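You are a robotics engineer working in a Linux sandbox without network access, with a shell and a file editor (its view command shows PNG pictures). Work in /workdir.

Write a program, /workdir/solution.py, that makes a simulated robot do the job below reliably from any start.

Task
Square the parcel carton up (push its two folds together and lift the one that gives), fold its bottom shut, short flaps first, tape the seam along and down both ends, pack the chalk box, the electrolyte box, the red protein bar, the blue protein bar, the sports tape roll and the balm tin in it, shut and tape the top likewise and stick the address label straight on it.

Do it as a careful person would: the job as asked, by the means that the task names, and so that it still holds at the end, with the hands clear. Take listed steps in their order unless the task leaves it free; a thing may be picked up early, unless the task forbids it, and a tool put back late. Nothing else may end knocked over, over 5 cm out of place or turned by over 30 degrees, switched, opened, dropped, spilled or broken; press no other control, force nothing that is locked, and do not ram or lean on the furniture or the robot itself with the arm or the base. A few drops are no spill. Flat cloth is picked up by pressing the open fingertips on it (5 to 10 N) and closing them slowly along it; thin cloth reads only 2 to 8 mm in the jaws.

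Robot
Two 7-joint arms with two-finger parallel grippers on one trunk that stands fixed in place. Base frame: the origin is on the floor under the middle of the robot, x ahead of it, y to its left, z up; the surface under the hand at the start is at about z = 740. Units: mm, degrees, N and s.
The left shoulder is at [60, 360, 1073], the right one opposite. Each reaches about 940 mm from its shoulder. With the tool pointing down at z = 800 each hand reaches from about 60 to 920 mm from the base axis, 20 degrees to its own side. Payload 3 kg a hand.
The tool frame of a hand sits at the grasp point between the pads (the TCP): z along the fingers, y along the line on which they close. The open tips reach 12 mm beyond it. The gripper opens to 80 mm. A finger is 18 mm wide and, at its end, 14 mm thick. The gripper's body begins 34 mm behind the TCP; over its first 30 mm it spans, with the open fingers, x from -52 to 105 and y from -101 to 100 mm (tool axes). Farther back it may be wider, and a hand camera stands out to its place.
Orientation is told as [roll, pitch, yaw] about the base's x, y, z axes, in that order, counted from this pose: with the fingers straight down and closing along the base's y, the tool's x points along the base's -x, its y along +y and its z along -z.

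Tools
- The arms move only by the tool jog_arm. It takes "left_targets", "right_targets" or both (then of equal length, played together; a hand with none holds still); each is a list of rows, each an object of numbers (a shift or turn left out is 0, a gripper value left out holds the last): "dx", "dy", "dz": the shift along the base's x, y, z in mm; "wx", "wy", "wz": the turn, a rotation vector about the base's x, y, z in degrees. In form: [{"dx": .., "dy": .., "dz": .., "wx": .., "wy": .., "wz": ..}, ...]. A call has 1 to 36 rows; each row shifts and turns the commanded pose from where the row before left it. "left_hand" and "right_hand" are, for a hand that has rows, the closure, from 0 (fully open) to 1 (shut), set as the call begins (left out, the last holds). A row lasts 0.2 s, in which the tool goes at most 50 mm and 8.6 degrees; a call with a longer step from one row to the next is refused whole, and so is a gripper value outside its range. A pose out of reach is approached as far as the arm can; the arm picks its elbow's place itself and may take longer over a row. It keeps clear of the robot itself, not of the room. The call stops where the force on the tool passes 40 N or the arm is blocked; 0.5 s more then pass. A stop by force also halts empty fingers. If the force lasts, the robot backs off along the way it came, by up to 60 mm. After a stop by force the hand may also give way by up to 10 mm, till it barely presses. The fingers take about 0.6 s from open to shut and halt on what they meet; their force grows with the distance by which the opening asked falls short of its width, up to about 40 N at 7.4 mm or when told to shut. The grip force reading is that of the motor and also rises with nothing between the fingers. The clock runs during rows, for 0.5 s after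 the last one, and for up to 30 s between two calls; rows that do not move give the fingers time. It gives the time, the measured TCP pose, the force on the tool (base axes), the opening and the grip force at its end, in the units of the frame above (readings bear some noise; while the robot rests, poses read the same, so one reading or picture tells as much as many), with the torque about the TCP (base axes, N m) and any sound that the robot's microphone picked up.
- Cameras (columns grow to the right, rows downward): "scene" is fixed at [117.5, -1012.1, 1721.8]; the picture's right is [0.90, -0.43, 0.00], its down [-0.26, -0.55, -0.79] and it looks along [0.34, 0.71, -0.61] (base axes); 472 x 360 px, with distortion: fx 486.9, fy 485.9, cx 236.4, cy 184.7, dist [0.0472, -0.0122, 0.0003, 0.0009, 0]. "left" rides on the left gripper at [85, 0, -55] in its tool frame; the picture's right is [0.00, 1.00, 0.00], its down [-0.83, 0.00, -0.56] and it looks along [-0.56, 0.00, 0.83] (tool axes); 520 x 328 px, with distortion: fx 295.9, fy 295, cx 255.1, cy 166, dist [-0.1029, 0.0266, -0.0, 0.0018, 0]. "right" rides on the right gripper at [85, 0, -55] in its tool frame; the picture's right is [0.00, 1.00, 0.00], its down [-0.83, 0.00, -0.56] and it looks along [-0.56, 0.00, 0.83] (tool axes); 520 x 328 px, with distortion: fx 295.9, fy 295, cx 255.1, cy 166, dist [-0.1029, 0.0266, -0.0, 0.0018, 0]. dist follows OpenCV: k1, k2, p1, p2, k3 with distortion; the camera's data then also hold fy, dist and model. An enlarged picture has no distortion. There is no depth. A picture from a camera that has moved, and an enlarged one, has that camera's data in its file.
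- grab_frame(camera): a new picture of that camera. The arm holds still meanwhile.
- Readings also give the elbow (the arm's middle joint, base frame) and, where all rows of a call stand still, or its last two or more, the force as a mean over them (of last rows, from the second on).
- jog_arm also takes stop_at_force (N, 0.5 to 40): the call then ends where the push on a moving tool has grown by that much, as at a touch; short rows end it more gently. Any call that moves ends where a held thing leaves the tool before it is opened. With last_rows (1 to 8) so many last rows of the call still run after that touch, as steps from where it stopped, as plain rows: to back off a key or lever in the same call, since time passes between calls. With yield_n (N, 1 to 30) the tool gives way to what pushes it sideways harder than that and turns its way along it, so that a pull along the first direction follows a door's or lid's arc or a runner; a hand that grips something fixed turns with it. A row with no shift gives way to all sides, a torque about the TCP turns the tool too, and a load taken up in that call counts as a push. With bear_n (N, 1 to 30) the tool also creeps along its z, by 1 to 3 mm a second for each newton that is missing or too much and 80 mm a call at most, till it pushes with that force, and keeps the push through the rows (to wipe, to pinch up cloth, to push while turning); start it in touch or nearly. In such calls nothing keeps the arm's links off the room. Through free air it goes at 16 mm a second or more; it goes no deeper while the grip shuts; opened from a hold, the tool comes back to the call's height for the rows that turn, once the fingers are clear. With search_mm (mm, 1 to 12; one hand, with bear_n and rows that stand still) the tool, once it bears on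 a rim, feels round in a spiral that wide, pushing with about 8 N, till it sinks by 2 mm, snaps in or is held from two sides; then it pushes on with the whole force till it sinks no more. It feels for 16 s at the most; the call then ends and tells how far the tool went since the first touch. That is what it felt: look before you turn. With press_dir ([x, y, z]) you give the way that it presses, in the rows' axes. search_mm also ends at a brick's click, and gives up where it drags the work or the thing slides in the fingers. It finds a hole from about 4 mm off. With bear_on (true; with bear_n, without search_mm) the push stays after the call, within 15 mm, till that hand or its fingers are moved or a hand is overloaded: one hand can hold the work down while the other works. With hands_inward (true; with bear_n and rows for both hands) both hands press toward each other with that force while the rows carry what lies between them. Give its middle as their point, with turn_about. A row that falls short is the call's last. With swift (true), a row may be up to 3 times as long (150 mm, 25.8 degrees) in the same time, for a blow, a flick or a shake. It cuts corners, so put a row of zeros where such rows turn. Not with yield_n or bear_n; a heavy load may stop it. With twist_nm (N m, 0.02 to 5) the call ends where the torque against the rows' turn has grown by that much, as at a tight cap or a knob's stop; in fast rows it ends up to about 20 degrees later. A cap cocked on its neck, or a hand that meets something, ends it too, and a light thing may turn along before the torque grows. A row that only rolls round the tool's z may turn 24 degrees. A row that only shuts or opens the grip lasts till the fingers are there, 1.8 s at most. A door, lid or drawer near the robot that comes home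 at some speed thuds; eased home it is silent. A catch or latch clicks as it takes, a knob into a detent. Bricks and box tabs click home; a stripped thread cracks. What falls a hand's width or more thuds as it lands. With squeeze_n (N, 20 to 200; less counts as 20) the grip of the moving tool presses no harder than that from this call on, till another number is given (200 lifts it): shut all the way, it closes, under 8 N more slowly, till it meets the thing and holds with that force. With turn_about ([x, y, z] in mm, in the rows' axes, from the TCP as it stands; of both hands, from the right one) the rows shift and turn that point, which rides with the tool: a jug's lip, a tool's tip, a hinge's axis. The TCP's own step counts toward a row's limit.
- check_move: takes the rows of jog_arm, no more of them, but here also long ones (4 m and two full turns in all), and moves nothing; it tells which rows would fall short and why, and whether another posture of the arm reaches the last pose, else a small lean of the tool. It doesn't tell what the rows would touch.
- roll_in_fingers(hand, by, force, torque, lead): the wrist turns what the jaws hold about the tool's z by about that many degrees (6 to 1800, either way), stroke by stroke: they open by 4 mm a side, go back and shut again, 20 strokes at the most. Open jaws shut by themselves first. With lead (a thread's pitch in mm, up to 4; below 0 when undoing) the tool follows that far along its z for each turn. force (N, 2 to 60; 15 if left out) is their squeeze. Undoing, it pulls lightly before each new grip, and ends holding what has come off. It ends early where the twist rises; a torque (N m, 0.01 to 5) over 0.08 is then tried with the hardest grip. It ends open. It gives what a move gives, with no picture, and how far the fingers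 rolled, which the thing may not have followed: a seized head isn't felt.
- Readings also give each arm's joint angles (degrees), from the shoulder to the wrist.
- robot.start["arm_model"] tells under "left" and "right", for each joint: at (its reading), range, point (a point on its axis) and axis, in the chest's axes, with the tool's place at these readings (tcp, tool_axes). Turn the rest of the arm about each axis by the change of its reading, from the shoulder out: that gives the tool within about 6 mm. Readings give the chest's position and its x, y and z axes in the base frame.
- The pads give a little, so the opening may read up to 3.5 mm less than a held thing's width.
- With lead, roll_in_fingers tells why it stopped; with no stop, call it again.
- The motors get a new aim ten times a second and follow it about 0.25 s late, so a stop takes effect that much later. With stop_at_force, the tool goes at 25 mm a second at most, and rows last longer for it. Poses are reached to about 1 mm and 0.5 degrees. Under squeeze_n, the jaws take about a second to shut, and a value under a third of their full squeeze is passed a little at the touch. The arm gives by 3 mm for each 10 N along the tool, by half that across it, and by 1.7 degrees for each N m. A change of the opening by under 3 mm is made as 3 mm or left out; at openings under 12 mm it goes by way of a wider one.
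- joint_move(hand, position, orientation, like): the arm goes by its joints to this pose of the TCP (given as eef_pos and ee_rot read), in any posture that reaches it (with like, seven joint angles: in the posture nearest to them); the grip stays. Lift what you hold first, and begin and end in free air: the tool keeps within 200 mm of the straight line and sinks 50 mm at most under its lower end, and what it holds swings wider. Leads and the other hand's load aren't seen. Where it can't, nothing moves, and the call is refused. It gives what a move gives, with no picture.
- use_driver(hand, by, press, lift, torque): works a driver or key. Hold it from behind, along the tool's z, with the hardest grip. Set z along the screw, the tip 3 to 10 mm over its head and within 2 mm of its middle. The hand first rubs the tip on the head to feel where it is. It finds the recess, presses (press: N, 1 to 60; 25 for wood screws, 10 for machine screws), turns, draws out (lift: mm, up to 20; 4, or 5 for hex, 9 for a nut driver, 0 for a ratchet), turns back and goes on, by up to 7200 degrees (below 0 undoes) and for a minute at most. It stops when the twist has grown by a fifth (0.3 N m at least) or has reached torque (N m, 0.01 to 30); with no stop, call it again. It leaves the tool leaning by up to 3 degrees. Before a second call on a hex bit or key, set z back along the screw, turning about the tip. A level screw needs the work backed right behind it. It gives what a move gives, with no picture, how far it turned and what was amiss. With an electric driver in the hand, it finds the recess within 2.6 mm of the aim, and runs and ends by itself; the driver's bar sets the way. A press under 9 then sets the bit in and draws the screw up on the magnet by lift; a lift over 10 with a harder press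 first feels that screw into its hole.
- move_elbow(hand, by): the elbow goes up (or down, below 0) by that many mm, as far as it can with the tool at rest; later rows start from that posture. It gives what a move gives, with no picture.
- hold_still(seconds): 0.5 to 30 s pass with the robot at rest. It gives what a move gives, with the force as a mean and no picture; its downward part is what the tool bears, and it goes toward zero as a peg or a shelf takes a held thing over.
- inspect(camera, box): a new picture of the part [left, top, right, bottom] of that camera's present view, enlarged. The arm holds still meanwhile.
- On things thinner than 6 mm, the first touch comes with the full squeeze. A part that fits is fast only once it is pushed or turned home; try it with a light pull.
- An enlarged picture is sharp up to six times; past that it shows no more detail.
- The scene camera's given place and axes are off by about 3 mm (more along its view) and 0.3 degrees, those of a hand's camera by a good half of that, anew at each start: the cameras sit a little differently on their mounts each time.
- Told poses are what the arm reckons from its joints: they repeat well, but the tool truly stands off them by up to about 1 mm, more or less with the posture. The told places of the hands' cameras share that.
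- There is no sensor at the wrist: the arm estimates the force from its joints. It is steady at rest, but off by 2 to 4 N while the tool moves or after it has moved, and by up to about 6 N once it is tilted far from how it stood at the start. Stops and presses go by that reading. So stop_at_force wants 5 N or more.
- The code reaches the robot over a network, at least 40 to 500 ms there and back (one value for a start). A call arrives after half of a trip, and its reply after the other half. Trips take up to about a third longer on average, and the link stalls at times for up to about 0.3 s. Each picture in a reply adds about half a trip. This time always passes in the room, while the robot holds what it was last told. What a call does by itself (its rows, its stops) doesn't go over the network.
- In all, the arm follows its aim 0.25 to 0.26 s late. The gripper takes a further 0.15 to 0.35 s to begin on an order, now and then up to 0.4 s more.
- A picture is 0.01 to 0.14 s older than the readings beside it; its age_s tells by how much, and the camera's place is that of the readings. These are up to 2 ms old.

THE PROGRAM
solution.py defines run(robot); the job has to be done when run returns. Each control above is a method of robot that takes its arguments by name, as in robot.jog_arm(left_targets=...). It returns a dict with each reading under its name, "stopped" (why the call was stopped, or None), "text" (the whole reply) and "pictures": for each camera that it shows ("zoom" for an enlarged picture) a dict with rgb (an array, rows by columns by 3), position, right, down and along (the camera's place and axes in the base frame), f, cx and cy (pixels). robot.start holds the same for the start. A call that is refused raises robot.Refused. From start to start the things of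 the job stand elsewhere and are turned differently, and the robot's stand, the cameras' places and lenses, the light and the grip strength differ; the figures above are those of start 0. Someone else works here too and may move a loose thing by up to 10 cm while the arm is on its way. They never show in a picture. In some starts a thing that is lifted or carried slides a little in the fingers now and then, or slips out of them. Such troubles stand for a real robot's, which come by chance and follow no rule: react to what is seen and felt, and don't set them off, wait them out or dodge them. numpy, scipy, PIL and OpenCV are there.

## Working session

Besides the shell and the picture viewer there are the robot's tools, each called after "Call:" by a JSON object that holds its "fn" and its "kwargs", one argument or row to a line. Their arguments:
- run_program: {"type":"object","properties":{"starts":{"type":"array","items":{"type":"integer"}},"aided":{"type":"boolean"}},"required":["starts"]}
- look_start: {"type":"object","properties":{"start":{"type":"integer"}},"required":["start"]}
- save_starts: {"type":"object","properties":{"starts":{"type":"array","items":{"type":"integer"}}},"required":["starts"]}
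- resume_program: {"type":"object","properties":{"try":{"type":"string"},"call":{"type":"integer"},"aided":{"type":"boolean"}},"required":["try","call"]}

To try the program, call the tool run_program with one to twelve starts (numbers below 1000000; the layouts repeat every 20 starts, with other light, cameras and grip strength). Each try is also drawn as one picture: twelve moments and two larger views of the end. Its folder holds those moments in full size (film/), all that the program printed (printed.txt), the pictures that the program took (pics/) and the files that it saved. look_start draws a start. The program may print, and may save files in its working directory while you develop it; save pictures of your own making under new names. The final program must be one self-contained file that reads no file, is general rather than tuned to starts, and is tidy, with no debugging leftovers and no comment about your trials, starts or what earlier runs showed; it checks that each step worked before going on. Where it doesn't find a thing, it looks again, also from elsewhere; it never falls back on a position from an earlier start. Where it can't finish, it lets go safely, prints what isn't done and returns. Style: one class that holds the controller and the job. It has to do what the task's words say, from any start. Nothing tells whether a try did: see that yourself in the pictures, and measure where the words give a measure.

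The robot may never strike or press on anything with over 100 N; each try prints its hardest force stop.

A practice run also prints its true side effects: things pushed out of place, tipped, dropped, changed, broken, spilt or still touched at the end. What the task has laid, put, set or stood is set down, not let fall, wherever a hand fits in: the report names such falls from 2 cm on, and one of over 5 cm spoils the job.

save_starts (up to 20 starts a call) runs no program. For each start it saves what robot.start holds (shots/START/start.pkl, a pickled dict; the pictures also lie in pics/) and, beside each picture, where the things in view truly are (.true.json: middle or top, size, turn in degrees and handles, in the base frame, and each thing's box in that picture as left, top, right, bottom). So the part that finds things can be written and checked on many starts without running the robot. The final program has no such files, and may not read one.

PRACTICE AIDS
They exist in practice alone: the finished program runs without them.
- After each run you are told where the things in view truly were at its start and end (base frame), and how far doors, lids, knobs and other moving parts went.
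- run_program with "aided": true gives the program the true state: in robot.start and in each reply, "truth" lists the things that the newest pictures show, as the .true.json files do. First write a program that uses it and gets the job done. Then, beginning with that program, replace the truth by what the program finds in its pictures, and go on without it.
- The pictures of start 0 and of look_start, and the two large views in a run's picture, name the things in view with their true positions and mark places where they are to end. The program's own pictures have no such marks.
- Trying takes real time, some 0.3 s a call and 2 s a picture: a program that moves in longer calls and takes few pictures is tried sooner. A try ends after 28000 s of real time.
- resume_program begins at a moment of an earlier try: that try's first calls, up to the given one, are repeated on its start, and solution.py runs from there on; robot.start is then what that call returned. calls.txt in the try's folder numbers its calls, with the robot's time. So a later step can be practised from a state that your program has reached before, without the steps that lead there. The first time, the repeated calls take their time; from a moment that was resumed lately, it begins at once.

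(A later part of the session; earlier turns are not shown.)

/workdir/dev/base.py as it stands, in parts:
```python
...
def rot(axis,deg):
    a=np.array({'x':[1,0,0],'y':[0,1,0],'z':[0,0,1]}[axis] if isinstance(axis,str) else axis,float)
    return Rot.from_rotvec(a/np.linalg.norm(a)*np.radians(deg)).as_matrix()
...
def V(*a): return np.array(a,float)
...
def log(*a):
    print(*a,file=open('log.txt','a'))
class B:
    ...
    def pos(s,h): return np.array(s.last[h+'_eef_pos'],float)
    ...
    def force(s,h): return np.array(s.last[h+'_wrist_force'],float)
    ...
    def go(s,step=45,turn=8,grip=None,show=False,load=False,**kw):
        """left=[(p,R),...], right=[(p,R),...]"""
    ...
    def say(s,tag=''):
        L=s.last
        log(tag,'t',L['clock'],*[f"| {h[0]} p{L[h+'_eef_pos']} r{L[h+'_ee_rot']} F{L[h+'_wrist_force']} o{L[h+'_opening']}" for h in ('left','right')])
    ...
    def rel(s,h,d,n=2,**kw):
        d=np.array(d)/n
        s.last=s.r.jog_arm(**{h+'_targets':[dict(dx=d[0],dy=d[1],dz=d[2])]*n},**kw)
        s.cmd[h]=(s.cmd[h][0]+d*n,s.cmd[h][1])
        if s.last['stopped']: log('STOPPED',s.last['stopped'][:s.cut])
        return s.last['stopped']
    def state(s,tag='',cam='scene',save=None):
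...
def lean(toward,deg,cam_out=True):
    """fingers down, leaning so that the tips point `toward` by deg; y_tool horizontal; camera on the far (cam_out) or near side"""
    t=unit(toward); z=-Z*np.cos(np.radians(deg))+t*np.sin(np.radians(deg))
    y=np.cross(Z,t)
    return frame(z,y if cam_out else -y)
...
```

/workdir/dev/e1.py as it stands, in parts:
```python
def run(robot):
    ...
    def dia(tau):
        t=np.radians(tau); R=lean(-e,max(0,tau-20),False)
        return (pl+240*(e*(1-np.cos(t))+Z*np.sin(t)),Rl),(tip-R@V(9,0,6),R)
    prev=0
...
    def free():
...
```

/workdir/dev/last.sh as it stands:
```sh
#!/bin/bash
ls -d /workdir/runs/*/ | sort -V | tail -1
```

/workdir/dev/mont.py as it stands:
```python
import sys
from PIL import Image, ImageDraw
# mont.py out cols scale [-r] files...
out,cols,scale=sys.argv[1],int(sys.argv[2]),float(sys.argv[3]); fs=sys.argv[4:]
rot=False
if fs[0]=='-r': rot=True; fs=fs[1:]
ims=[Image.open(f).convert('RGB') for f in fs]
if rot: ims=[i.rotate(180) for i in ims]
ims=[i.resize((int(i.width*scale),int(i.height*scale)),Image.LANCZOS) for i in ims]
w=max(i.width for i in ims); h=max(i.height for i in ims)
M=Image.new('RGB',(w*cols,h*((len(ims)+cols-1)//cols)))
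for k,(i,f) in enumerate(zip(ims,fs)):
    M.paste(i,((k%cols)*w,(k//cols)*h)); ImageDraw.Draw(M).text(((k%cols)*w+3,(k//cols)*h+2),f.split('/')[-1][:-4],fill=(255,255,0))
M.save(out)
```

View /tmp/m.png

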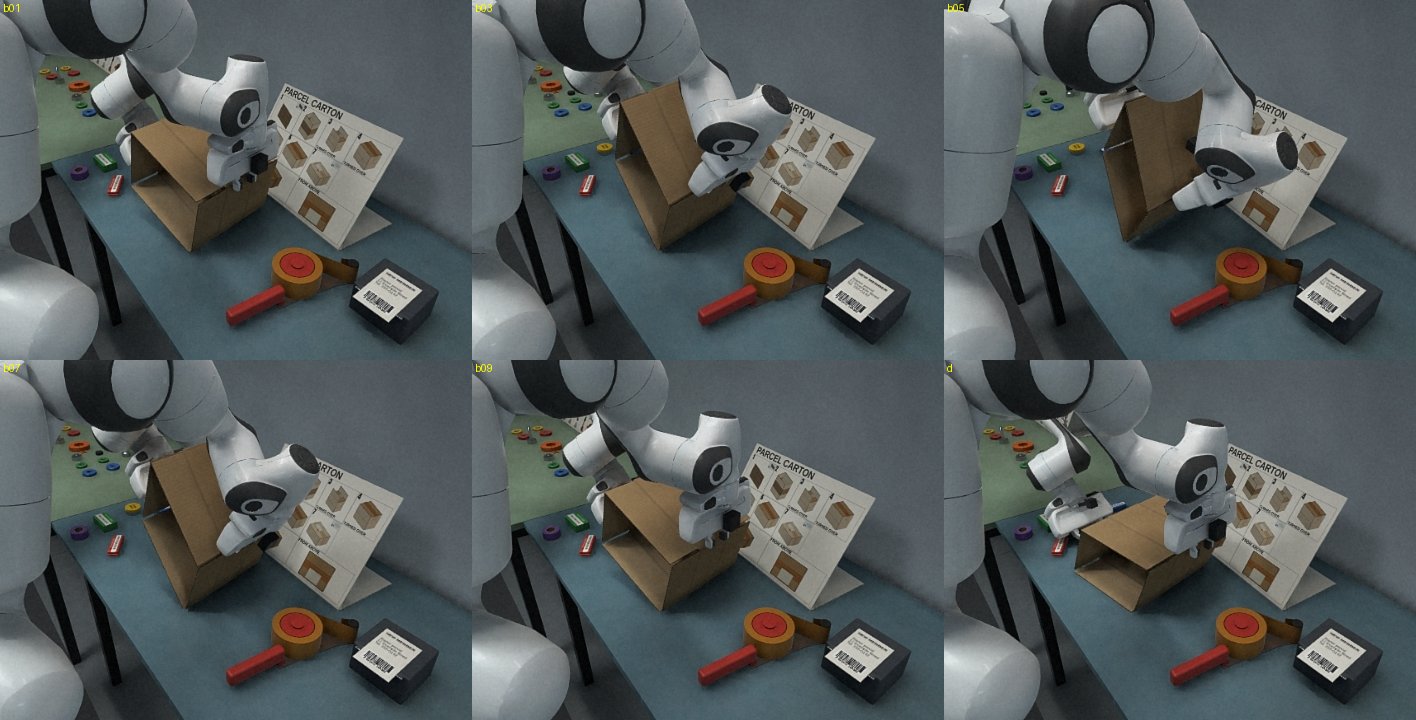

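```bash
cd /workdir
python3 - <<'EOF'
s=open('/workdir/dev/e1.py').read()
i=s.index("    prev=0\n")
s=s[:i]+'''    prev=0
    def roll(taus):
        nonlocal prev
        for tau in taus:
            w=[dia(x) for x in np.linspace(prev,tau,7)[1:]]; prev=tau
            b.go(left=[x[0] for x in w],right=[x[1] for x in w],load=True); b.state(f'tau{tau}')
    def free():
        b.go(left=(pl-e*30,Rl),right=(pr+e*50,Rg),load=True,step=5); b.state('off',save='c')
        b.last=robot.hold_still(seconds=10); b.state('later')
        b.go(left=(pl,Rl),right=(pr,Rg),load=True,step=5); b.state('on')
    roll([30,54,30,0]); free()
    roll([30,54])
    for k in range(3): b.last=robot.hold_still(seconds=30); b.state('held')
    roll([30,0]); free()
'''
open('/workdir/dev/e1.py','w').write(s)
EOF
cat dev/base.py dev/e1.py > solution.py
```

```text
(no output)
```

Call:
{"fn": "run_program", "kwargs": {
  "starts": [19],
  "aided": true
}}

```text
start 19: the program ran to its end; ended at 164 s after 51 calls; force stops 1, the hardest at 51 N; side effects: starter left is still touched; picture: runs/019_start19/film.png
truly, at the start (base frame, mm): parcel carton middle [531.0, 112.0, 742.0], turned -79.0 degrees; chalk box middle [749.0, 205.0, 757.0], turned -147.0 degrees; parcel carton inside top [488.0, 103.0, 828.0], turned -79.0 degrees; electrolyte box middle [423.0, 409.0, 753.0], turned 93.0 degrees; red protein bar middle [402.0, 268.0, 749.0], turned -124.0 degrees; blue protein bar middle [639.0, 383.0, 749.0], turned -178.0 degrees; sports tape roll middle [336.0, 393.0, 752.0], turned -133.0 degrees; balm tin middle [533.0, 442.0, 751.0], turned 87.0 degrees; address label middle [655.0, -490.0, 815.0], turned -85.0 degrees; parcel carton back wall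 middle [565.0, -55.0, 752.0], turned to 178.0 degrees (shut 90.0, open 0.0); parcel carton back top flap middle [657.0, -36.0, 752.0], turned to 0.0 degrees (shut 90.0, open 0.0); parcel carton right wall middle [572.0, -89.0, 745.0], turned to 2.0 degrees (shut 90.0, open 0.0); parcel carton right top flap middle [660.0, -71.0, 745.0], turned to -0.0 degrees (shut 90.0, open 0.0); parcel carton back bottom flap middle [473.0, -73.0, 752.0], turned to 0.0 degrees (shut 90.0, open 0.0); parcel carton right bottom flap middle [483.0, -107.0, 745.0], turned to -0.0 degrees (shut 90.0, open 0.0); leaflet middle [839.0, -98.0, 873.0], turned -92.0 degrees
truly, at the end (base frame, mm): parcel carton middle [547.0, 52.0, 742.0], turned -79.0 degrees; chalk box middle [749.0, 205.0, 757.0], turned -147.0 degrees; parcel carton inside top [503.0, 43.0, 828.0], turned -79.0 degrees; electrolyte box middle [423.0, 409.0, 753.0], turned 93.0 degrees; red protein bar middle [402.0, 268.0, 749.0], turned -124.0 degrees; blue protein bar middle [639.0, 383.0, 749.0], turned -178.0 degrees; sports tape roll middle [336.0, 393.0, 752.0], turned -133.0 degrees; balm tin middle [533.0, 442.0, 751.0], turned 87.0 degrees; address label middle [655.0, -490.0, 815.0], turned -85.0 degrees; parcel carton left wall middle [540.0, 86.0, 751.0], turned to 3.4 degrees (shut 90.0, open 0.0); parcel carton left bottom flap middle [451.0, 69.0, 751.0], turned to 0.0 degrees (shut 90.0, open 0.0); parcel carton left top flap middle [628.0, 104.0, 751.0], turned to 0.0 degrees (shut 90.0, open 0.0); parcel carton front bottom flap middle [455.0, 33.0, 742.0], turned to 0.0 degrees (shut 90.0, open 0.0); parcel carton front top flap middle [639.0, 70.0, 742.0], turned to 0.0 degrees (shut 90.0, open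 0.0); parcel carton back wall middle [580.0, -115.0, 756.0], turned to 176.6 degrees (shut 90.0, open 0.0); parcel carton right wall middle [587.0, -150.0, 747.0], turned to 3.4 degrees (shut 90.0, open 0.0)
truly, parts that move: parcel carton back wall turns from 90 (shut) to 0 (open) degrees: 178 at the start, 48.2 to 178 on the way, 176.6 at the end; parcel carton back top flap turns from 90 (shut) to 0 (open) degrees: 0 at the start, 0 to 0.1 on the way, 0.1 at the end; parcel carton right wall turns from 90 (shut) to 0 (open) degrees: 2 at the start, 2 to 131.8 on the way, 3.4 at the end; parcel carton right top flap turns from 90 (shut) to 0 (open) degrees: -0 at the start, -0 to -0 on the way, 0 at the end; parcel carton back bottom flap turns from 90 (shut) to 0 (open) degrees: 0 at the start, 0 to 0.1 on the way, 0.1 at the end; parcel carton right bottom flap turns from 90 (shut) to 0 (open) degrees: -0 at the start, -0 to -0 on the way, -0 at the end; parcel carton left wall turns from 90 (shut) to 0 (open) degrees: 2 at the start, 2 to 131.8 on the way, 3.4 at the end; parcel carton left top flap turns from 90 (shut) to 0 (open) degrees: 0 at the start, 0 to 0 on the way, 0 at the end
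```

```bash
cd /workdir; D=$(dev/last.sh); tail -n +9 $D/log.txt
```

```text
th75 c [547.0, 34.0, 750.0] -79.0 3 kw=99.7 lw=80.3 rw=80.3 FL [0, 3, -3] FR [-1, 1, 0]
tau30 c [549.0, 20.0, 811.0] -79.0 32 kw=71.7 lw=108.3 rw=108.3 FL [1, 1, -1] FR [0, -2, -1]
tau54 c [554.0, -4.0, 845.0] -79.0 60 kw=48.3 lw=131.7 rw=131.7 FL [0, 3, 0] FR [-2, 1, -2]
tau30 c [548.0, 22.0, 808.0] -79.0 34 kw=71.0 lw=109.0 rw=109.0 FL [0, 1, 0] FR [-2, -1, -2]
tau0 c [546.0, 32.0, 748.0] -79.0 3 kw=99.0 lw=81.0 rw=81.0 FL [1, 0, 0] FR [-2, 1, 1]
off c [546.0, 32.0, 742.0] -79.0 0 kw=115.3 lw=64.7 rw=64.7 FL [1, -1, 1] FR [0, 2, 1]
later c [546.0, 32.0, 742.0] -79.0 0 kw=115.4 lw=64.6 rw=64.6 FL [1, -1, 1] FR [0, 2, 1]
on c [546.0, 38.0, 742.0] -79.0 0 kw=105.3 lw=74.8 rw=74.7 FL [-1, 10, 1] FR [-3, -3, 15]
tau30 c [546.0, 38.0, 742.0] -79.0 0 kw=106.2 lw=73.8 rw=73.8 FL [0, 6, 0] FR [0, -8, 15]
STOPPED stopped in row 6 (left hand): the force on the tool passed its limit at 51 N (the readings are from after the stop); the commanded pose is now the measured one
tau54 c [546.0, 51.0, 742.0] -80.0 0 kw=114.4 lw=65.6 rw=65.6 FL [0, -1, 1] FR [0, -1, -2]
held c [546.0, 51.0, 742.0] -80.0 0 kw=115.4 lw=64.6 rw=64.6 FL [0, 0, 0] FR [-2, 0, -1]
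held c [546.0, 51.0, 742.0] -80.0 0 kw=115.4 lw=64.6 rw=64.6 FL [0, 0, 0] FR [-2, 0, -1]
held c [546.0, 51.0, 742.0] -80.0 0 kw=115.4 lw=64.6 rw=64.6 FL [0, 0, 0] FR [-2, 0, -1]
tau30 c [541.0, 73.0, 742.0] -79.0 0 kw=120.5 lw=59.5 rw=59.5 FL [-1, -1, 1] FR [-2, 0, -2]
tau0 c [540.0, 76.0, 742.0] -79.0 0 kw=178.0 lw=2.0 rw=2.0 FL [-1, 1, 18] FR [0, 0, 0]
off c [540.0, 76.0, 742.0] -79.0 0 kw=176.8 lw=3.3 rw=3.3 FL [2, -3, 14] FR [-1, 0, -1]
later c [540.0, 76.0, 742.0] -79.0 0 kw=176.8 lw=3.3 rw=3.3 FL [1, -2, 15] FR [-1, 0, -1]
on c [547.0, 52.0, 742.0] -79.0 0 kw=176.6 lw=3.4 rw=3.4 FL [0, 6, 16] FR [-1, 0, 0]
```

```bash
cd /workdir
cat >> dev/base.py <<'EOF'
def hz(deg): return V(np.cos(np.radians(deg)),np.sin(np.radians(deg)),0)
def square(b,A,e,k=0.6):
    def L(th,pre):
        lam=np.interp(th,[15,75],[0,48]); t=np.radians(th); l=np.radians(lam)
        sh=k*170*(1-np.cos(t)); z0=np.interp(th,[12,30],[1.2,4]); zc=z0+18*np.sin(l)
        s=sh+max(0,zc-5)/np.tan(t)-(12*np.sin(l)+9*np.cos(l))+pre
        return A+e*s+Z*(z0+12*np.cos(l)+9*np.sin(l)),lean(e,lam,False)
    def Rr(th,pre):
        t=np.radians(th); sh=k*170*(1-np.cos(t)); R=lean(-e,0,False)
        C=A+e*(sh+240+170*np.cos(t))+Z*(170*np.sin(t)+1.5)
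        return C-R[:,0]*(9-pre)-R[:,2]*6,R
    pre=lambda th: np.interp(th,[2,6,12,25,45],[12,12,5,2.5,1.5])
    l0,r0=L(2,-6),Rr(2,-6)
    b.go(left=(l0[0]+Z*150,l0[1]),right=(r0[0]+Z*150,r0[1]),grip={'left':0.3,'right':0.6})
    b.go(left=(l0[0]+Z*15,l0[1]),right=(r0[0]+Z*15,r0[1]))
    b.go(left=l0,right=r0,step=3)
    b.go(left=L(2,12),right=Rr(2,12),step=3,load=True)
    xs=np.r_[3,4,5,6,8,10,12,np.linspace(15,75,20)]
    b.go(right=[Rr(x,pre(x)) for x in xs],left=[L(x,pre(x)) for x in xs],load=True); b.state('th75')
    pl,Rl=b.cmd['left']; pr,Rg=b.cmd['right']
    tip=pr+Rg@V(9,0,6)
    def dia(tau):
        t=np.radians(tau); R=lean(-e,max(0,tau-20),False)
        return (pl+240*(e*(1-np.cos(t))+Z*np.sin(t)),Rl),(tip-R@V(9,0,6),R)
    for t0,t1 in ((0,56),(56,0)):
        w=[dia(x) for x in np.linspace(t0,t1,15)[1:]]
        b.go(left=[x[0] for x in w],right=[x[1] for x in w],load=True); b.state(f'tau{t1}')
    b.go(left=(pl-e*30,Rl),right=(pr+e*55,Rg),load=True,step=5); b.state('off')
def stand_up(b,A,e,th,goal,yaw):
    w=e*np.cos(np.radians(th))+Z*np.sin(np.radians(th))
    cl=A+w*85+Z*2; cr=cl+e*240; mid=(cl+cr)/2
    Rl,Rg=lean(e,77,False),lean(-e,77,False)
    tl=lambda d:(cl-e*(d+2)-Rl@V(-9,0,12),Rl)
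    tr=lambda d:(cr+e*(d+2)-Rg@V(9,0,12),Rg)
    pl,_=b.cmd['left']; pr,_=b.cmd['right']
    b.go(left=[(pl-e*10+Z*70,None),(tl(40)[0]+Z*30,Rl),tl(15)],right=[(pr+e*20+Z*10,None),(tr(45)[0]+Z*60,Rg),tr(20)],grip={'left':0.4,'right':0.4},step=25)
    b.state('beside',save='u0'); b.say()
    b.go(left=tl(-4),right=tr(-4),step=3); b.state('pressed',save='u1')
    P={h:b.cmd[h] for h in ('left','right')}
    def at(c,ang,yw):
        Q=rot('z',yw)@rot(-e,ang); return {h:(c+Q@(p-mid),Q@R) for h,(p,R) in P.items()}
    def run(ws,**kw): b.go(left=[x['left'] for x in ws],right=[x['right'] for x in ws],load=True,**kw)
    dy=yaw-np.degrees(np.arctan2(e[1],e[0]))
    run([at(mid+Z*40,0,0)],step=10); b.state('lifted',save='u2')
    top=V(goal[0],goal[1],740+175)
    run([at(mid+(top-mid)*f*V(1,1,0)+Z*np.interp(f,[0,.3],[40,top[2]-mid[2]]),90*f,dy*f) for f in np.linspace(0,1,19)[1:]]); b.state('turned',save='u3'); b.say()
    log(b.last['left_joint angles'],b.last['right_joint angles'])
    run([at(V(goal[0],goal[1],740+136),90,dy)],step=5); b.state('down',save='u4')
    e2=hz(yaw)
    b.go(left=(b.cmd['left'][0]-e2*30,None),right=(b.cmd['right'][0]+e2*30,None),load=True,step=5); b.state('stands',save='u5')
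EOF
cat > dev/e1.py <<'EOF'
def run(robot):
    b=B(robot); e=hz(-90); A=V(638,185,740)
    R=lean(e,0,False)
    b.go(left=(V(638,0,790),R),grip={'left':0.0})
    b.go(left=(V(638,0,770),R)); b.go(left=(V(638,0,755),R),step=1,stop_at_force=6,show=True)
    b.go(left=(b.pos('left')-Z*1-e*22,R),step=4); b.rel('left',Z*60)
    T=b.state('dragged'); c=T['parcel carton']; e=hz(c['yaw']); A=V(*c['centre'][:2],740)-e*120
    square(b,A,e)
    T=b.T; c=T['parcel carton']; e=hz(c['yaw']); A=V(*c['centre'][:2],740)-e*120
    stand_up(b,A,e,180-T['parcel carton back wall']['now'],(600,0),-90)
    log(b.T)
EOF
cat dev/base.py dev/e1.py > solution.py
```

```text
(no output)
```

Call:
{"fn": "run_program", "kwargs": {
  "starts": [2],
  "aided": true
}}

```text
start 2: the program ran to its end; ended at 50 s after 30 calls; force stops 1, the hardest at 45 N; side effects: parcel gun is still touched; picture: runs/020_start2/film.png
truly, at the start (base frame, mm): parcel carton middle [638.0, 65.0, 742.0], turned -90.0 degrees; chalk box middle [781.0, 230.0, 757.0], turned -137.0 degrees; parcel carton inside top [593.0, 65.0, 828.0], turned -90.0 degrees; electrolyte box middle [664.0, 394.0, 753.0], turned -116.0 degrees; red protein bar middle [500.0, 233.0, 749.0], turned -135.0 degrees; blue protein bar middle [462.0, 345.0, 749.0], turned 85.0 degrees; sports tape roll middle [777.0, 352.0, 752.0], turned -139.0 degrees; balm tin middle [608.0, 276.0, 751.0], turned 174.0 degrees; address label middle [713.0, -465.0, 815.0], turned -90.0 degrees; red tape gun middle [637.0, -306.0, 769.0], turned 2.0 degrees; parcel carton back wall middle [638.0, -105.0, 752.0], turned to 178.0 degrees (shut 90.0, open 0.0); parcel carton back top flap middle [732.0, -105.0, 752.0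], turned to 0.0 degrees (shut 90.0, open 0.0); parcel carton back bottom flap middle [544.0, -105.0, 752.0], turned to 0.0 degrees (shut 90.0, open 0.0); label feeder middle [739.0, -465.0, 777.0], turned -90.0 degrees; parcel carton front top flap middle [732.0, 65.0, 742.0], turned to 0.0 degrees (shut 90.0, open 0.0); parcel carton front bottom flap middle [544.0, 65.0, 742.0], turned to 0.0 degrees (shut 90.0, open 0.0)
truly, at the end (base frame, mm): parcel carton middle [635.0, 58.0, 742.0], turned -95.0 degrees; chalk box middle [781.0, 232.0, 757.0], turned -138.0 degrees; parcel carton inside top [590.0, 62.0, 828.0], turned -95.0 degrees; electrolyte box middle [664.0, 394.0, 753.0], turned -116.0 degrees; red protein bar middle [500.0, 233.0, 749.0], turned -135.0 degrees; blue protein bar middle [462.0, 345.0, 749.0], turned 85.0 degrees; sports tape roll middle [777.0, 352.0, 752.0], turned -139.0 degrees; balm tin middle [608.0, 276.0, 751.0], turned 174.0 degrees; parcel carton left wall middle [642.0, 136.0, 818.0], turned to 59.2 degrees (shut 90.0, open 0.0); parcel carton left bottom flap middle [552.0, 144.0, 818.0], turned to 0.0 degrees (shut 90.0, open 0.0); parcel carton right wall middle [619.0, -106.0, 816.0], turned to 59.2 degrees (shut 90.0, open 0.0); parcel carton right bottom flap middle [530.0, -98.0, 816.0], turned to 0.0 degrees (shut 90.0, open 0.0); parcel carton right top flap middle [709.0, -115.0, 816.0], turned to 0.0 degrees (shut 90.0, open 0.0); parcel carton left top flap middle [731.0, 128.0, 818.0], turned to 0.0 degrees (shut 90.0, open 0.0); parcel carton back wall middle [626.0, -28.0, 892.0], turned to 120.8 degrees (shut 90.0, open 0.0); parcel carton back bottom flap middle [533.0, -20.0, 892.0], turned to 0.0 degrees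 (shut 90.0, open 0.0)
truly, parts that move: parcel carton back wall turns from 90 (shut) to 0 (open) degrees: 178 at the start, 45.7 to 178 on the way, 120.8 at the end; parcel carton back top flap turns from 90 (shut) to 0 (open) degrees: 0 at the start, 0 to 0 on the way, 0 at the end; parcel carton back bottom flap turns from 90 (shut) to 0 (open) degrees: 0 at the start, 0 to 0 on the way, 0 at the end; parcel carton front top flap turns from 90 (shut) to 0 (open) degrees: 0 at the start, 0 to 0.1 on the way, 0.1 at the end; parcel carton front bottom flap turns from 90 (shut) to 0 (open) degrees: 0 at the start, 0 to 0 on the way, 0 at the end; parcel carton left wall turns from 90 (shut) to 0 (open) degrees: 2 at the start, 2 to 134.3 on the way, 59.2 at the end; parcel carton left top flap turns from 90 (shut) to 0 (open) degrees: 0 at the start, 0 to 0 on the way, 0 at the end; parcel carton left bottom flap turns from 90 (shut) to 0 (open) degrees: 0 at the start, 0 to 0 on the way, 0 at the end
```

```bash
cd /workdir; D=$(dev/last.sh); cat $D/log.txt | cut -c1-1500; python3 dev/mont.py /tmp/m.png 3 1.0 $D/u?.png
```

```text
STOPPED stopped in row 9 (left hand): the force on the tool changed by as much as was asked; the commanded pose now lies on the row's line, as far along as the tool got
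 t 6.1 | l p[638.0, 0.3, 765.7] r[0.0, 0.0, 89.6] F[0.4, 0.0, 0.3] o80.0 | r p[652.3, -192.1, 1021.6] r[0.0, 0.0, 0.0] F[0.2, 0.6, -0.1] o80.0
dragged c [638.0, 72.0, 742.0] -90.0 0 kw=178.0 lw=2.0 FL [0, 1, -1] FR [0, 1, 0]
th75 c [638.0, -9.0, 751.0] -90.0 2 kw=99.1 lw=80.9 FL [-2, -1, -2] FR [1, -3, 0]
tau56 c [637.0, -49.0, 848.0] -90.0 63 kw=45.8 lw=134.2 FL [-2, 1, 1] FR [-1, 0, 0]
tau0 c [638.0, -10.0, 748.0] -90.0 3 kw=98.0 lw=82.0 FL [-2, -1, 1] FR [0, -1, -1]
off c [638.0, -10.0, 742.0] -90.0 0 kw=113.2 lw=66.8 FL [-1, -2, 1] FR [1, 0, -1]
beside c [638.0, -10.0, 742.0] -90.0 0 lw=66.8 rw=66.8 FL [-2, -1, 2] FR [1, -1, 35]
 t 36.9 | l p[637.9, 103.9, 832.6] r[-0.2, 77.1, 90.0] F[-1.8, -0.8, 1.6] o48.0 | r p[642.2, -197.0, 827.5] r[3.9, 74.5, -86.0] F[0.7, -1.0, 34.8] o48.2
STOPPED stopped in row 3 (right hand): the force on the tool passed its limit at 45 N (the readings are from after the stop); the commanded pose is now the measured one
pressed c [638.0, -10.0, 742.0] -90.0 0 lw=66.8 rw=66.8 FL [-3, -2, 3] FR [-8, -6, 24]
lifted c [638.0, -8.0, 742.0] -90.0 0 kw=111.1 lw=68.9 FL [-3, -2, 0] FR [-2, -1, -3]
turned c [628.0, 15.0, 742.0] -94.0 0 kw=102.4 lw=77.6 rw=77.6 FL [-2, -2, 2] FR [-1, -2, -2]
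 t 44.8 | l p[612.3, 142.3, 915.6] r[88.7, 4.4, 166.7] F[-2.2, -1.7, 2.4] o48.0 | r p[606.2, -153.9, 912.4] r[-89.0, 3.2, -164.5] F[-0.9, -2.2, -1.6] o48.2
[12.8, 40.8, -14.1, 105.4, 85.1, 102.7, 118.6] [22.5, 44.6, -27.2, 104.4, 88.9, 111.8, 118.8]
down c [635.0, 58.0, 742.0] -95.0 0 kw=120.8 lw=59.2 FL [-2, -2, 2] FR [-1, -2, 0]
stands c [635.0, 58.0, 742.0] -95.0 0 kw=120.8 lw=59.2 FL [-3, -4, 3] FR [-1, 0, -3]
{'parcel carton': {'name': 'parcel carton', 'centre': [635.0, 58.0, 742.0], 'size': [240.0, 101.0, 4.0], 'yaw': -95.0, 'tilt': 0, 'foot_top_z': [740.0, 743.0]}, 'chalk box': {'name': 'chalk box', 'centre': [781.0, 232.0, 757.0], 'size': [70.0, 50.0, 34.0], 'yaw': -138.0, 'tilt': 0, 'foot_top_z': [740.0, 774.0]}, 'parcel carton inside': {'name': 'parcel carton inside', 'top': [590.0, 62.0, 828.0], 'size': [228.0, 158.0], 'yaw': -95.0}, 'electrolyte box': {'name': 'electrolyte box', 'centre': [664.0, 394.0, 753.0], 'size': [82.0, 46.0, 26.0], 'yaw': -116.0, 'tilt': 0, 'foot_top_z': [740.0, 766.0]}, 'red protein bar': {'name': 'red protein bar', 'centre': [500.0, 233.0, 749.0], 'size': [90.0, 32.0, 19.0], 'yaw': -135.0, 'tilt': 0, 'foot_top_z': [740.0, 759.0]}, 'blue protein bar': {'name': 'blue protein bar', 'centre': [462.0, 345.0, 749.0], 'size': [90.0, 32.0, 19.0], 'yaw': 85.0, 'tilt': 0, 'foot_top_z': [740.0, 759.0]}, 'sports tape roll': {'name': 'sports tape roll', 'centre': [777.0, 352.0, 752.0], 'size': [52.0, 52.0, 25.0], 'yaw': -139.0, 'tilt': 0, 'foot_top_z': [740.0, 765.0]}, 'balm tin': {'name': 'balm tin', 'centre': [608.0, 276.0, 751.0], 'size': [52.0, 52.0, 22.0], 'yaw': 174.0, 'tilt': 0, 'foot_top_z': [740.0, 762.0]}, 'address label': {'name': 'address label', 'centre': [713.0, -465.0, 815.0], 'size': [76.0, 114.0, 0.0], 'yaw': -90.0, 'tilt': 0, 'foot_top_z':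 [814.0, 816.0]}, 'parcel carton left wall': {'name': 'parcel carton left wall', 'centre': [642.0, 136.0, 
```

View /tmp/m.png

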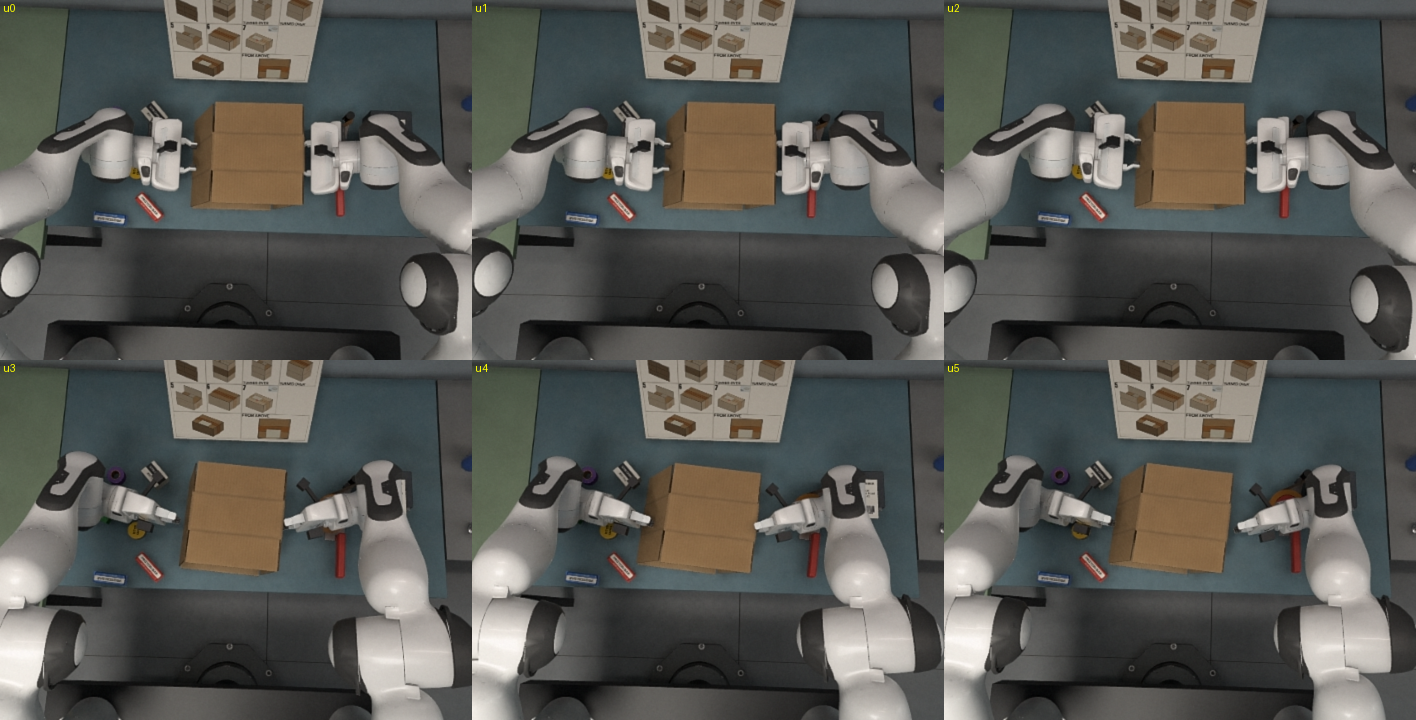

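```bash
cd /workdir
sed -i 's/cl=A+w\*85+Z\*2; cr=cl+e\*240; mid=(cl+cr)\/2/cl=A+w*110+Z*2; cr=cl+e*240; mid=A+w*85+e*120+Z*2/; s/lean(e,77,False),lean(-e,77,False)/lean(e,65,False),lean(-e,65,False)/; s/cl-e\*(d+2)-Rl@V(-9,0,12)/cl-e*(d+2)-Rl@V(9,0,12)/' dev/base.py; sed -i 's/    log(b.T)//' dev/e1.py; cat dev/base.py dev/e1.py > solution.py; grep -n "" runs/020_start2/calls.txt | sed -n 14,22p
```

```text
14:14 26.6 s grab_frame
15:15 30.1 s jog_arm
16:16 30.2 s grab_frame
17:17 33.0 s jog_arm
18:18 33.1 s grab_frame
19:19 36.9 s jog_arm
20:20 37.0 s grab_frame
21:21 38.2 s jog_arm
22:22 38.3 s grab_frame
```

Call:
{"fn": "run_program", "kwargs": {
  "starts": [2],
  "aided": true
}}

```text
start 2: the program ran to its end; ended at 52 s after 30 calls; force stops 0; side effects: parcel gun is still touched; picture: runs/021_start2/film.png
truly, at the start (base frame, mm): parcel carton middle [638.0, 65.0, 742.0], turned -90.0 degrees; chalk box middle [781.0, 230.0, 757.0], turned -137.0 degrees; parcel carton inside top [593.0, 65.0, 828.0], turned -90.0 degrees; electrolyte box middle [664.0, 394.0, 753.0], turned -116.0 degrees; red protein bar middle [500.0, 233.0, 749.0], turned -135.0 degrees; blue protein bar middle [462.0, 345.0, 749.0], turned 85.0 degrees; sports tape roll middle [777.0, 352.0, 752.0], turned -139.0 degrees; balm tin middle [608.0, 276.0, 751.0], turned 174.0 degrees; address label middle [713.0, -465.0, 815.0], turned -90.0 degrees; red tape gun middle [637.0, -306.0, 769.0], turned 2.0 degrees; parcel carton back wall middle [638.0, -105.0, 752.0], turned to 178.0 degrees (shut 90.0, open 0.0); parcel carton back top flap middle [732.0, -105.0, 752.0], turned to 0.0 degrees (shut 90.0, open 0.0); parcel carton back bottom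 flap middle [544.0, -105.0, 752.0], turned to 0.0 degrees (shut 90.0, open 0.0); label feeder middle [739.0, -465.0, 777.0], turned -90.0 degrees; parcel carton front top flap middle [732.0, 65.0, 742.0], turned to 0.0 degrees (shut 90.0, open 0.0); parcel carton front bottom flap middle [544.0, 65.0, 742.0], turned to 0.0 degrees (shut 90.0, open 0.0)
truly, at the end (base frame, mm): parcel carton middle [594.0, 84.0, 742.0], turned -92.0 degrees; chalk box middle [781.0, 231.0, 757.0], turned -138.0 degrees; parcel carton inside top [549.0, 85.0, 828.0], turned -92.0 degrees; electrolyte box middle [664.0, 394.0, 753.0], turned -116.0 degrees; red protein bar middle [501.0, 248.0, 749.0], turned -144.0 degrees; blue protein bar middle [462.0, 345.0, 749.0], turned 85.0 degrees; sports tape roll middle [777.0, 352.0, 752.0], turned -139.0 degrees; balm tin middle [608.0, 276.0, 751.0], turned 174.0 degrees; address label middle [713.0, -465.0, 815.0], turned -90.0 degrees; parcel carton left wall middle [595.0, 148.0, 808.0], turned to 47.5 degrees (shut 90.0, open 0.0); parcel carton left top flap middle [685.0, 145.0, 807.0], turned to 1.6 degrees (shut 90.0, open 0.0); parcel carton right wall middle [588.0, -95.0, 805.0], turned to 47.5 degrees (shut 90.0, open 0.0); parcel carton right top flap middle [678.0, -97.0, 805.0], turned to 0.0 degrees (shut 90.0, open 0.0); parcel carton left bottom flap middle [506.0, 151.0, 808.0], turned to 0.0 degrees (shut 90.0, open 0.0); parcel carton back wall middle [590.0, -31.0, 871.0], turned to 132.5 degrees (shut 90.0, open 0.0); parcel carton back top flap middle [684.0, -33.0, 871.0], turned to -0.0 degrees (shut 90.0, open 0.0)
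truly, parts that move: parcel carton back wall turns from 90 (shut) to 0 (open) degrees: 178 at the start, 46.4 to 178 on the way, 132.5 at the end; parcel carton back top flap turns from 90 (shut) to 0 (open) degrees: 0 at the start, 0 to 0 on the way, -0 at the end; parcel carton back bottom flap turns from 90 (shut) to 0 (open) degrees: 0 at the start, 0 to 0 on the way, 0 at the end; parcel carton front top flap turns from 90 (shut) to 0 (open) degrees: 0 at the start, -0.3 to 0 on the way, -0 at the end; parcel carton front bottom flap turns from 90 (shut) to 0 (open) degrees: 0 at the start, 0 to 0 on the way, -0 at the end; parcel carton left wall turns from 90 (shut) to 0 (open) degrees: 2 at the start, 2 to 133.6 on the way, 47.5 at the end; parcel carton left top flap turns from 90 (shut) to 0 (open) degrees: 0 at the start, 0 to 1.9 on the way, 1.6 at the end; parcel carton left bottom flap turns from 90 (shut) to 0 (open) degrees: 0 at the start, 0 to 0 on the way, 0 at the end
```

```bash
cd /workdir; D=$(dev/last.sh); tail -n +8 $D/log.txt | cut -c1-300; python3 dev/mont.py /tmp/m.png 3 1.0 $D/u?.png
```

```text
beside c [640.0, 1.0, 742.0] -90.0 0 lw=67.2 rw=67.2 FL [-3, -2, 2] FR [-1, -2, -1]
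 t 38.3 | l p[639.9, 110.4, 840.7] r[0.1, 65.0, 90.3] F[-3.3, -1.9, 2.1] o48.0 | r p[639.3, -197.1, 840.3] r[0.0, 65.1, -89.9] F[-1.0, -1.5, -1.2] o48.2
pressed c [640.0, -2.0, 751.0] -90.0 5 kw=118.8 lw=61.2 FL [-3, -1, 2] FR [-2, -4, -2]
lifted c [639.0, 11.0, 753.0] -90.0 6 kw=118.5 lw=61.5 rw=61.5 FL [-3, -1, 1] FR [0, -2, -2]
turned c [596.0, 69.0, 752.0] -91.0 5 kw=126.5 lw=53.5 FL [-1, 1, 3] FR [-1, -6, -2]
 t 46.9 | l p[623.9, 122.2, 918.0] r[86.0, 7.9, 154.7] F[-0.7, 1.4, 3.0] o48.0 | r p[623.9, -148.2, 916.9] r[-87.0, 6.2, -155.1] F[-1.2, -6.0, -2.5] o48.5
[18.9, 47.8, -20.3, 92.4, 81.6, 110.8, 118.7] [28.4, 53.5, -36.8, 92.1, 90.3, 122.1, 118.9]
down c [594.0, 86.0, 759.0] -91.0 8 ftf=-0.3 kw=147.9 ltf=1.9 lw=32.2 FL [-2, 0, 10] FR [-2, -4, 10]
stands c [594.0, 84.0, 742.0] -92.0 0 kw=132.5 ltf=1.6 lw=47.5 FL [-2, -2, 1] FR [-2, 3, 8]
```

View /tmp/m.png

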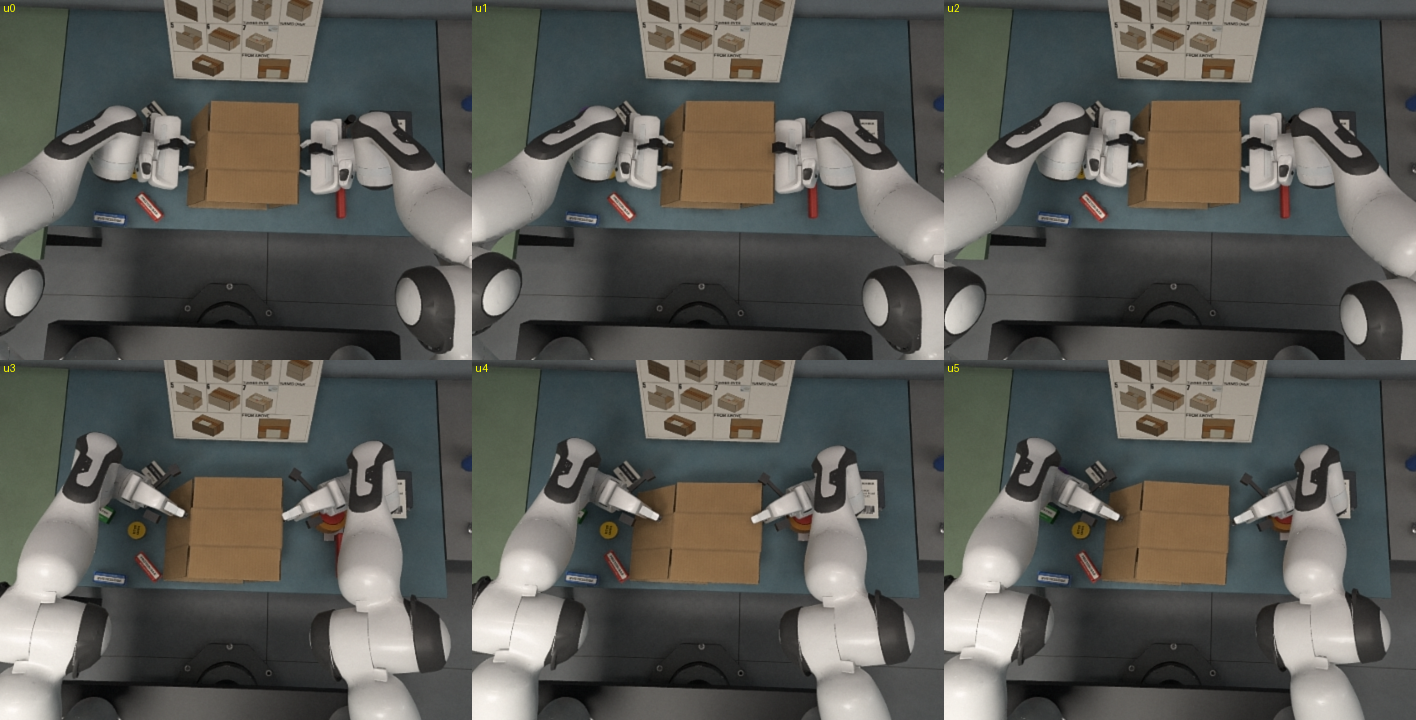

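```bash
cd /workdir; cat > dev/e1.py <<'EOF'
def run(robot):
    b=B(robot); e=hz(-90)
    def drag(h,p,R,tag,d,F=15):
        b.go(**{h:(p+Z*50,R)},grip={h:0.9}); b.go(**{h:(p+Z*8,R)})
        b.last=robot.hold_still(seconds=0.6); f0=b.force(h)
        b.last=robot.jog_arm(**{h+'_targets':[{}]*12},bear_n=F,press_dir=[0,0,-1]); log(tag,'pressed',b.pos(h),b.force(h)-f0)
        for k in range(5):
            b.rel(h,d*4,n=4); log('   ',b.pos(h),np.round(b.force(h)-f0,1))
        b.state('  ')
        b.rel(h,Z*50)
    R=lean(e,0,False)
    drag('left',V(638,0,765),R,'carton alone',-e*0+V(-1,0,0))
    b.go(right=(V(640,-150,800),lean(-e,0,False))); b.go(right=(V(640,-150,772),None))
    b.last=robot.jog_arm(right_targets=[{}]*12,bear_n=28,press_dir=[0,0,-1]); b.say()
    drag('left',V(638,130,760),R,'vertical',-e,8)
    drag('left',V(638,130,762),lean(e,35,False),'lean35 pull',-e,8)
    drag('left',V(638,150,762),lean(e,35,False),'lean35 push',e,8)
    b.go(left=(V(440,200,850),R))
    drag('left',V(450,100,753),R,'table',-e,12)
EOF
cat dev/base.py dev/e1.py > solution.py
```

```text
(no output)
```

Call:
{"fn": "run_program", "kwargs": {
  "starts": [2],
  "aided": true
}}

```text
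start 2: the program ran to its end; ended at 82 s after 59 calls; force stops 0; side effects: none; picture: runs/022_start2/film.png
truly, at the start (base frame, mm): parcel carton middle [638.0, 65.0, 742.0], turned -90.0 degrees; chalk box middle [781.0, 230.0, 757.0], turned -137.0 degrees; parcel carton inside top [593.0, 65.0, 828.0], turned -90.0 degrees; electrolyte box middle [664.0, 394.0, 753.0], turned -116.0 degrees; red protein bar middle [500.0, 233.0, 749.0], turned -135.0 degrees; blue protein bar middle [462.0, 345.0, 749.0], turned 85.0 degrees; sports tape roll middle [777.0, 352.0, 752.0], turned -139.0 degrees; balm tin middle [608.0, 276.0, 751.0], turned 174.0 degrees; address label middle [713.0, -465.0, 815.0], turned -90.0 degrees; red tape gun middle [637.0, -306.0, 769.0], turned 2.0 degrees; parcel carton back wall middle [638.0, -105.0, 752.0], turned to 178.0 degrees (shut 90.0, open 0.0); parcel carton back top flap middle [732.0, -105.0, 752.0], turned to 0.0 degrees (shut 90.0, open 0.0); parcel carton back bottom flap middle [544.0, -105.0, 752.0], turned to 0.0 degrees (shut 90.0, open 0.0); label feeder middle [739.0, -465.0, 777.0], turned -90.0 degrees; parcel carton front top flap middle [732.0, 65.0, 742.0], turned to 0.0 degrees (shut 90.0, open 0.0); parcel carton front bottom flap middle [544.0, 65.0, 742.0], turned to 0.0 degrees (shut 90.0, open 0.0)
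truly, at the end (base frame, mm): parcel carton middle [623.0, 84.0, 742.0], turned -89.0 degrees; chalk box middle [788.0, 238.0, 757.0], turned -140.0 degrees; parcel carton inside top [578.0, 83.0, 828.0], turned -89.0 degrees; electrolyte box middle [664.0, 394.0, 753.0], turned -116.0 degrees; red protein bar middle [495.0, 242.0, 749.0], turned -147.0 degrees; blue protein bar middle [462.0, 345.0, 749.0], turned 85.0 degrees; sports tape roll middle [777.0, 352.0, 752.0], turned -139.0 degrees; balm tin middle [608.0, 276.0, 751.0], turned 174.0 degrees; address label middle [713.0, -465.0, 815.0], turned -90.0 degrees; parcel carton left bottom flap middle [533.0, 118.0, 749.0], turned to 0.0 degrees (shut 90.0, open 0.0); parcel carton back wall middle [625.0, -86.0, 752.0], turned to 178.0 degrees (shut 90.0, open 0.0); parcel carton front bottom flap middle [529.0, 83.0, 742.0], turned to 0.0 degrees (shut 90.0, open 0.0); parcel carton back top flap middle [719.0, -85.0, 752.0], turned to 0.0 degrees (shut 90.0, open 0.0); parcel carton back bottom flap middle [531.0, -87.0, 752.0], turned to 0.0 degrees (shut 90.0, open 0.0); red tape gun middle [637.0, -306.0, 769.0], turned 2.0 degrees; parcel carton left wall middle [623.0, 119.0, 749.0], turned to 2.0 degrees (shut 90.0, open 0.0)
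truly, parts that move: parcel carton back wall turns from 90 (shut) to 0 (open) degrees: 178 at the start, 178 to 178 on the way, 178 at the end; parcel carton back top flap turns from 90 (shut) to 0 (open) degrees: 0 at the start, 0 to 0 on the way, 0 at the end; parcel carton back bottom flap turns from 90 (shut) to 0 (open) degrees: 0 at the start, 0 to 0 on the way, 0 at the end; parcel carton front top flap turns from 90 (shut) to 0 (open) degrees: 0 at the start, 0 to 0 on the way, 0 at the end; parcel carton front bottom flap turns from 90 (shut) to 0 (open) degrees: 0 at the start, 0 to 0 on the way, 0 at the end; parcel carton left wall turns from 90 (shut) to 0 (open) degrees: 2 at the start, 2 to 2 on the way, 2 at the end; parcel carton left bottom flap turns from 90 (shut) to 0 (open) degrees: 0 at the start, 0 to 0 on the way, 0 at the end; parcel carton left top flap turns from 90 (shut) to 0 (open) degrees: 0 at the start, 0 to 0 on the way, 0 at the end
```

```bash
cd /workdir; D=$(dev/last.sh); cat $D/log.txt | cut -c1-300
```

```text
carton alone pressed [6.391e+02 1.000e-01 7.656e+02] [-5.   3.6 16.2]
    [6.383e+02 2.000e-01 7.654e+02] [ 4.1 -0.3 12.2]
    [6.347e+02 5.000e-01 7.657e+02] [ 5.1 -0.2 13.9]
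    [6.304e+02 3.000e-01 7.657e+02] [ 6.  -1.6 12.6]
    [6.269e+02 1.000e-01 7.655e+02] [ 5.4 -0.5 13.1]
    [6.226e+02 1.000e-01 7.657e+02] [ 6.5 -0.2 13.7]
   c [623.0, 65.0, 742.0] -90.0 0 kw=178.0 lw=2.0 FL [6, 0, 13] FR [0, 0, 0]
 t 23.4 | l p[617.5, 4.7, 799.2] r[1.1, -1.4, 91.1] F[5.5, 3.4, -12.7] o8.8 | r p[642.7, -155.1, 828.4] r[0.7, 2.5, -78.4] F[-3.9, -4.4, 14.4] o80.0
vertical pressed [638.9 130.8 761.7] [-1.3  0.6  6.7]
    [639.5 133.5 761.5] [-1.4 -2.9  5.6]
    [638.9 137.7 761.6] [ 0.  -3.7  5.2]
    [638.8 141.5 761.8] [-0.8 -3.8  5.9]
    [639.  145.2 761.6] [-0.6 -4.5  4.7]
    [639.  148.9 761.7] [-0.2 -5.9  5.1]
   c [622.0, 83.0, 742.0] -90.0 0 kw=178.0 lw=2.0 FL [0, -5, 6] FR [1, -1, 0]
lean35 pull pressed [637.7 130.3 765. ] [-1.6  0.8  6.7]
    [638.2 133.3 764.9] [-0.1 -3.1  5.5]
    [639.  136.7 765. ] [ 1.  -3.1  4.8]
    [638.7 140.4 765. ] [-0.7 -2.9  4.7]
    [638.4 144.9 765. ] [-1.4 -3.9  5.8]
    [638.4 148.7 765. ] [-0.3 -3.3  3.9]
   c [622.0, 101.0, 742.0] -89.0 0 kw=178.0 lw=2.0 FL [-3, -5, 6] FR [1, 0, 0]
lean35 push pressed [638.6 149.7 765. ] [-2.8 -0.7  6.7]
    [639.7 147.4 765. ] [-1.   2.5  6.2]
    [639.8 143.9 764.9] [-1.3  3.9  5.2]
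    [639.6 140.4 764.8] [-0.9  3.5  6.2]
    [639.7 136.  765. ] [-1.   3.3  5.7]
    [639.4 132.2 765. ] [-2.1  2.8  6.2]
   c [623.0, 84.0, 742.0] -89.0 0 kw=178.0 lw=2.0 FL [-3, 3, 7] FR [0, 0, 0]
table pressed [451.1  99.6 752.3] [-2.7  2.4 10.8]
    [451.2 100.  752.4] [-2.2 -6.8  9.1]
    [451.4 103.6 752.5] [-3.  -6.3 11.9]
    [451.  108.  752.3] [ 0.3 -9.5  7. ]
    [451.  111.6 752.4] [ 0.1 -8.2  8.2]
    [451.  115.7 752.5] [-1.8 -8.8  9. ]
   c [623.0, 84.0, 742.0] -89.0 0 kw=178.0 lw=2.0 FL [-2, -8, 9] FR [1, 0, 0]
```

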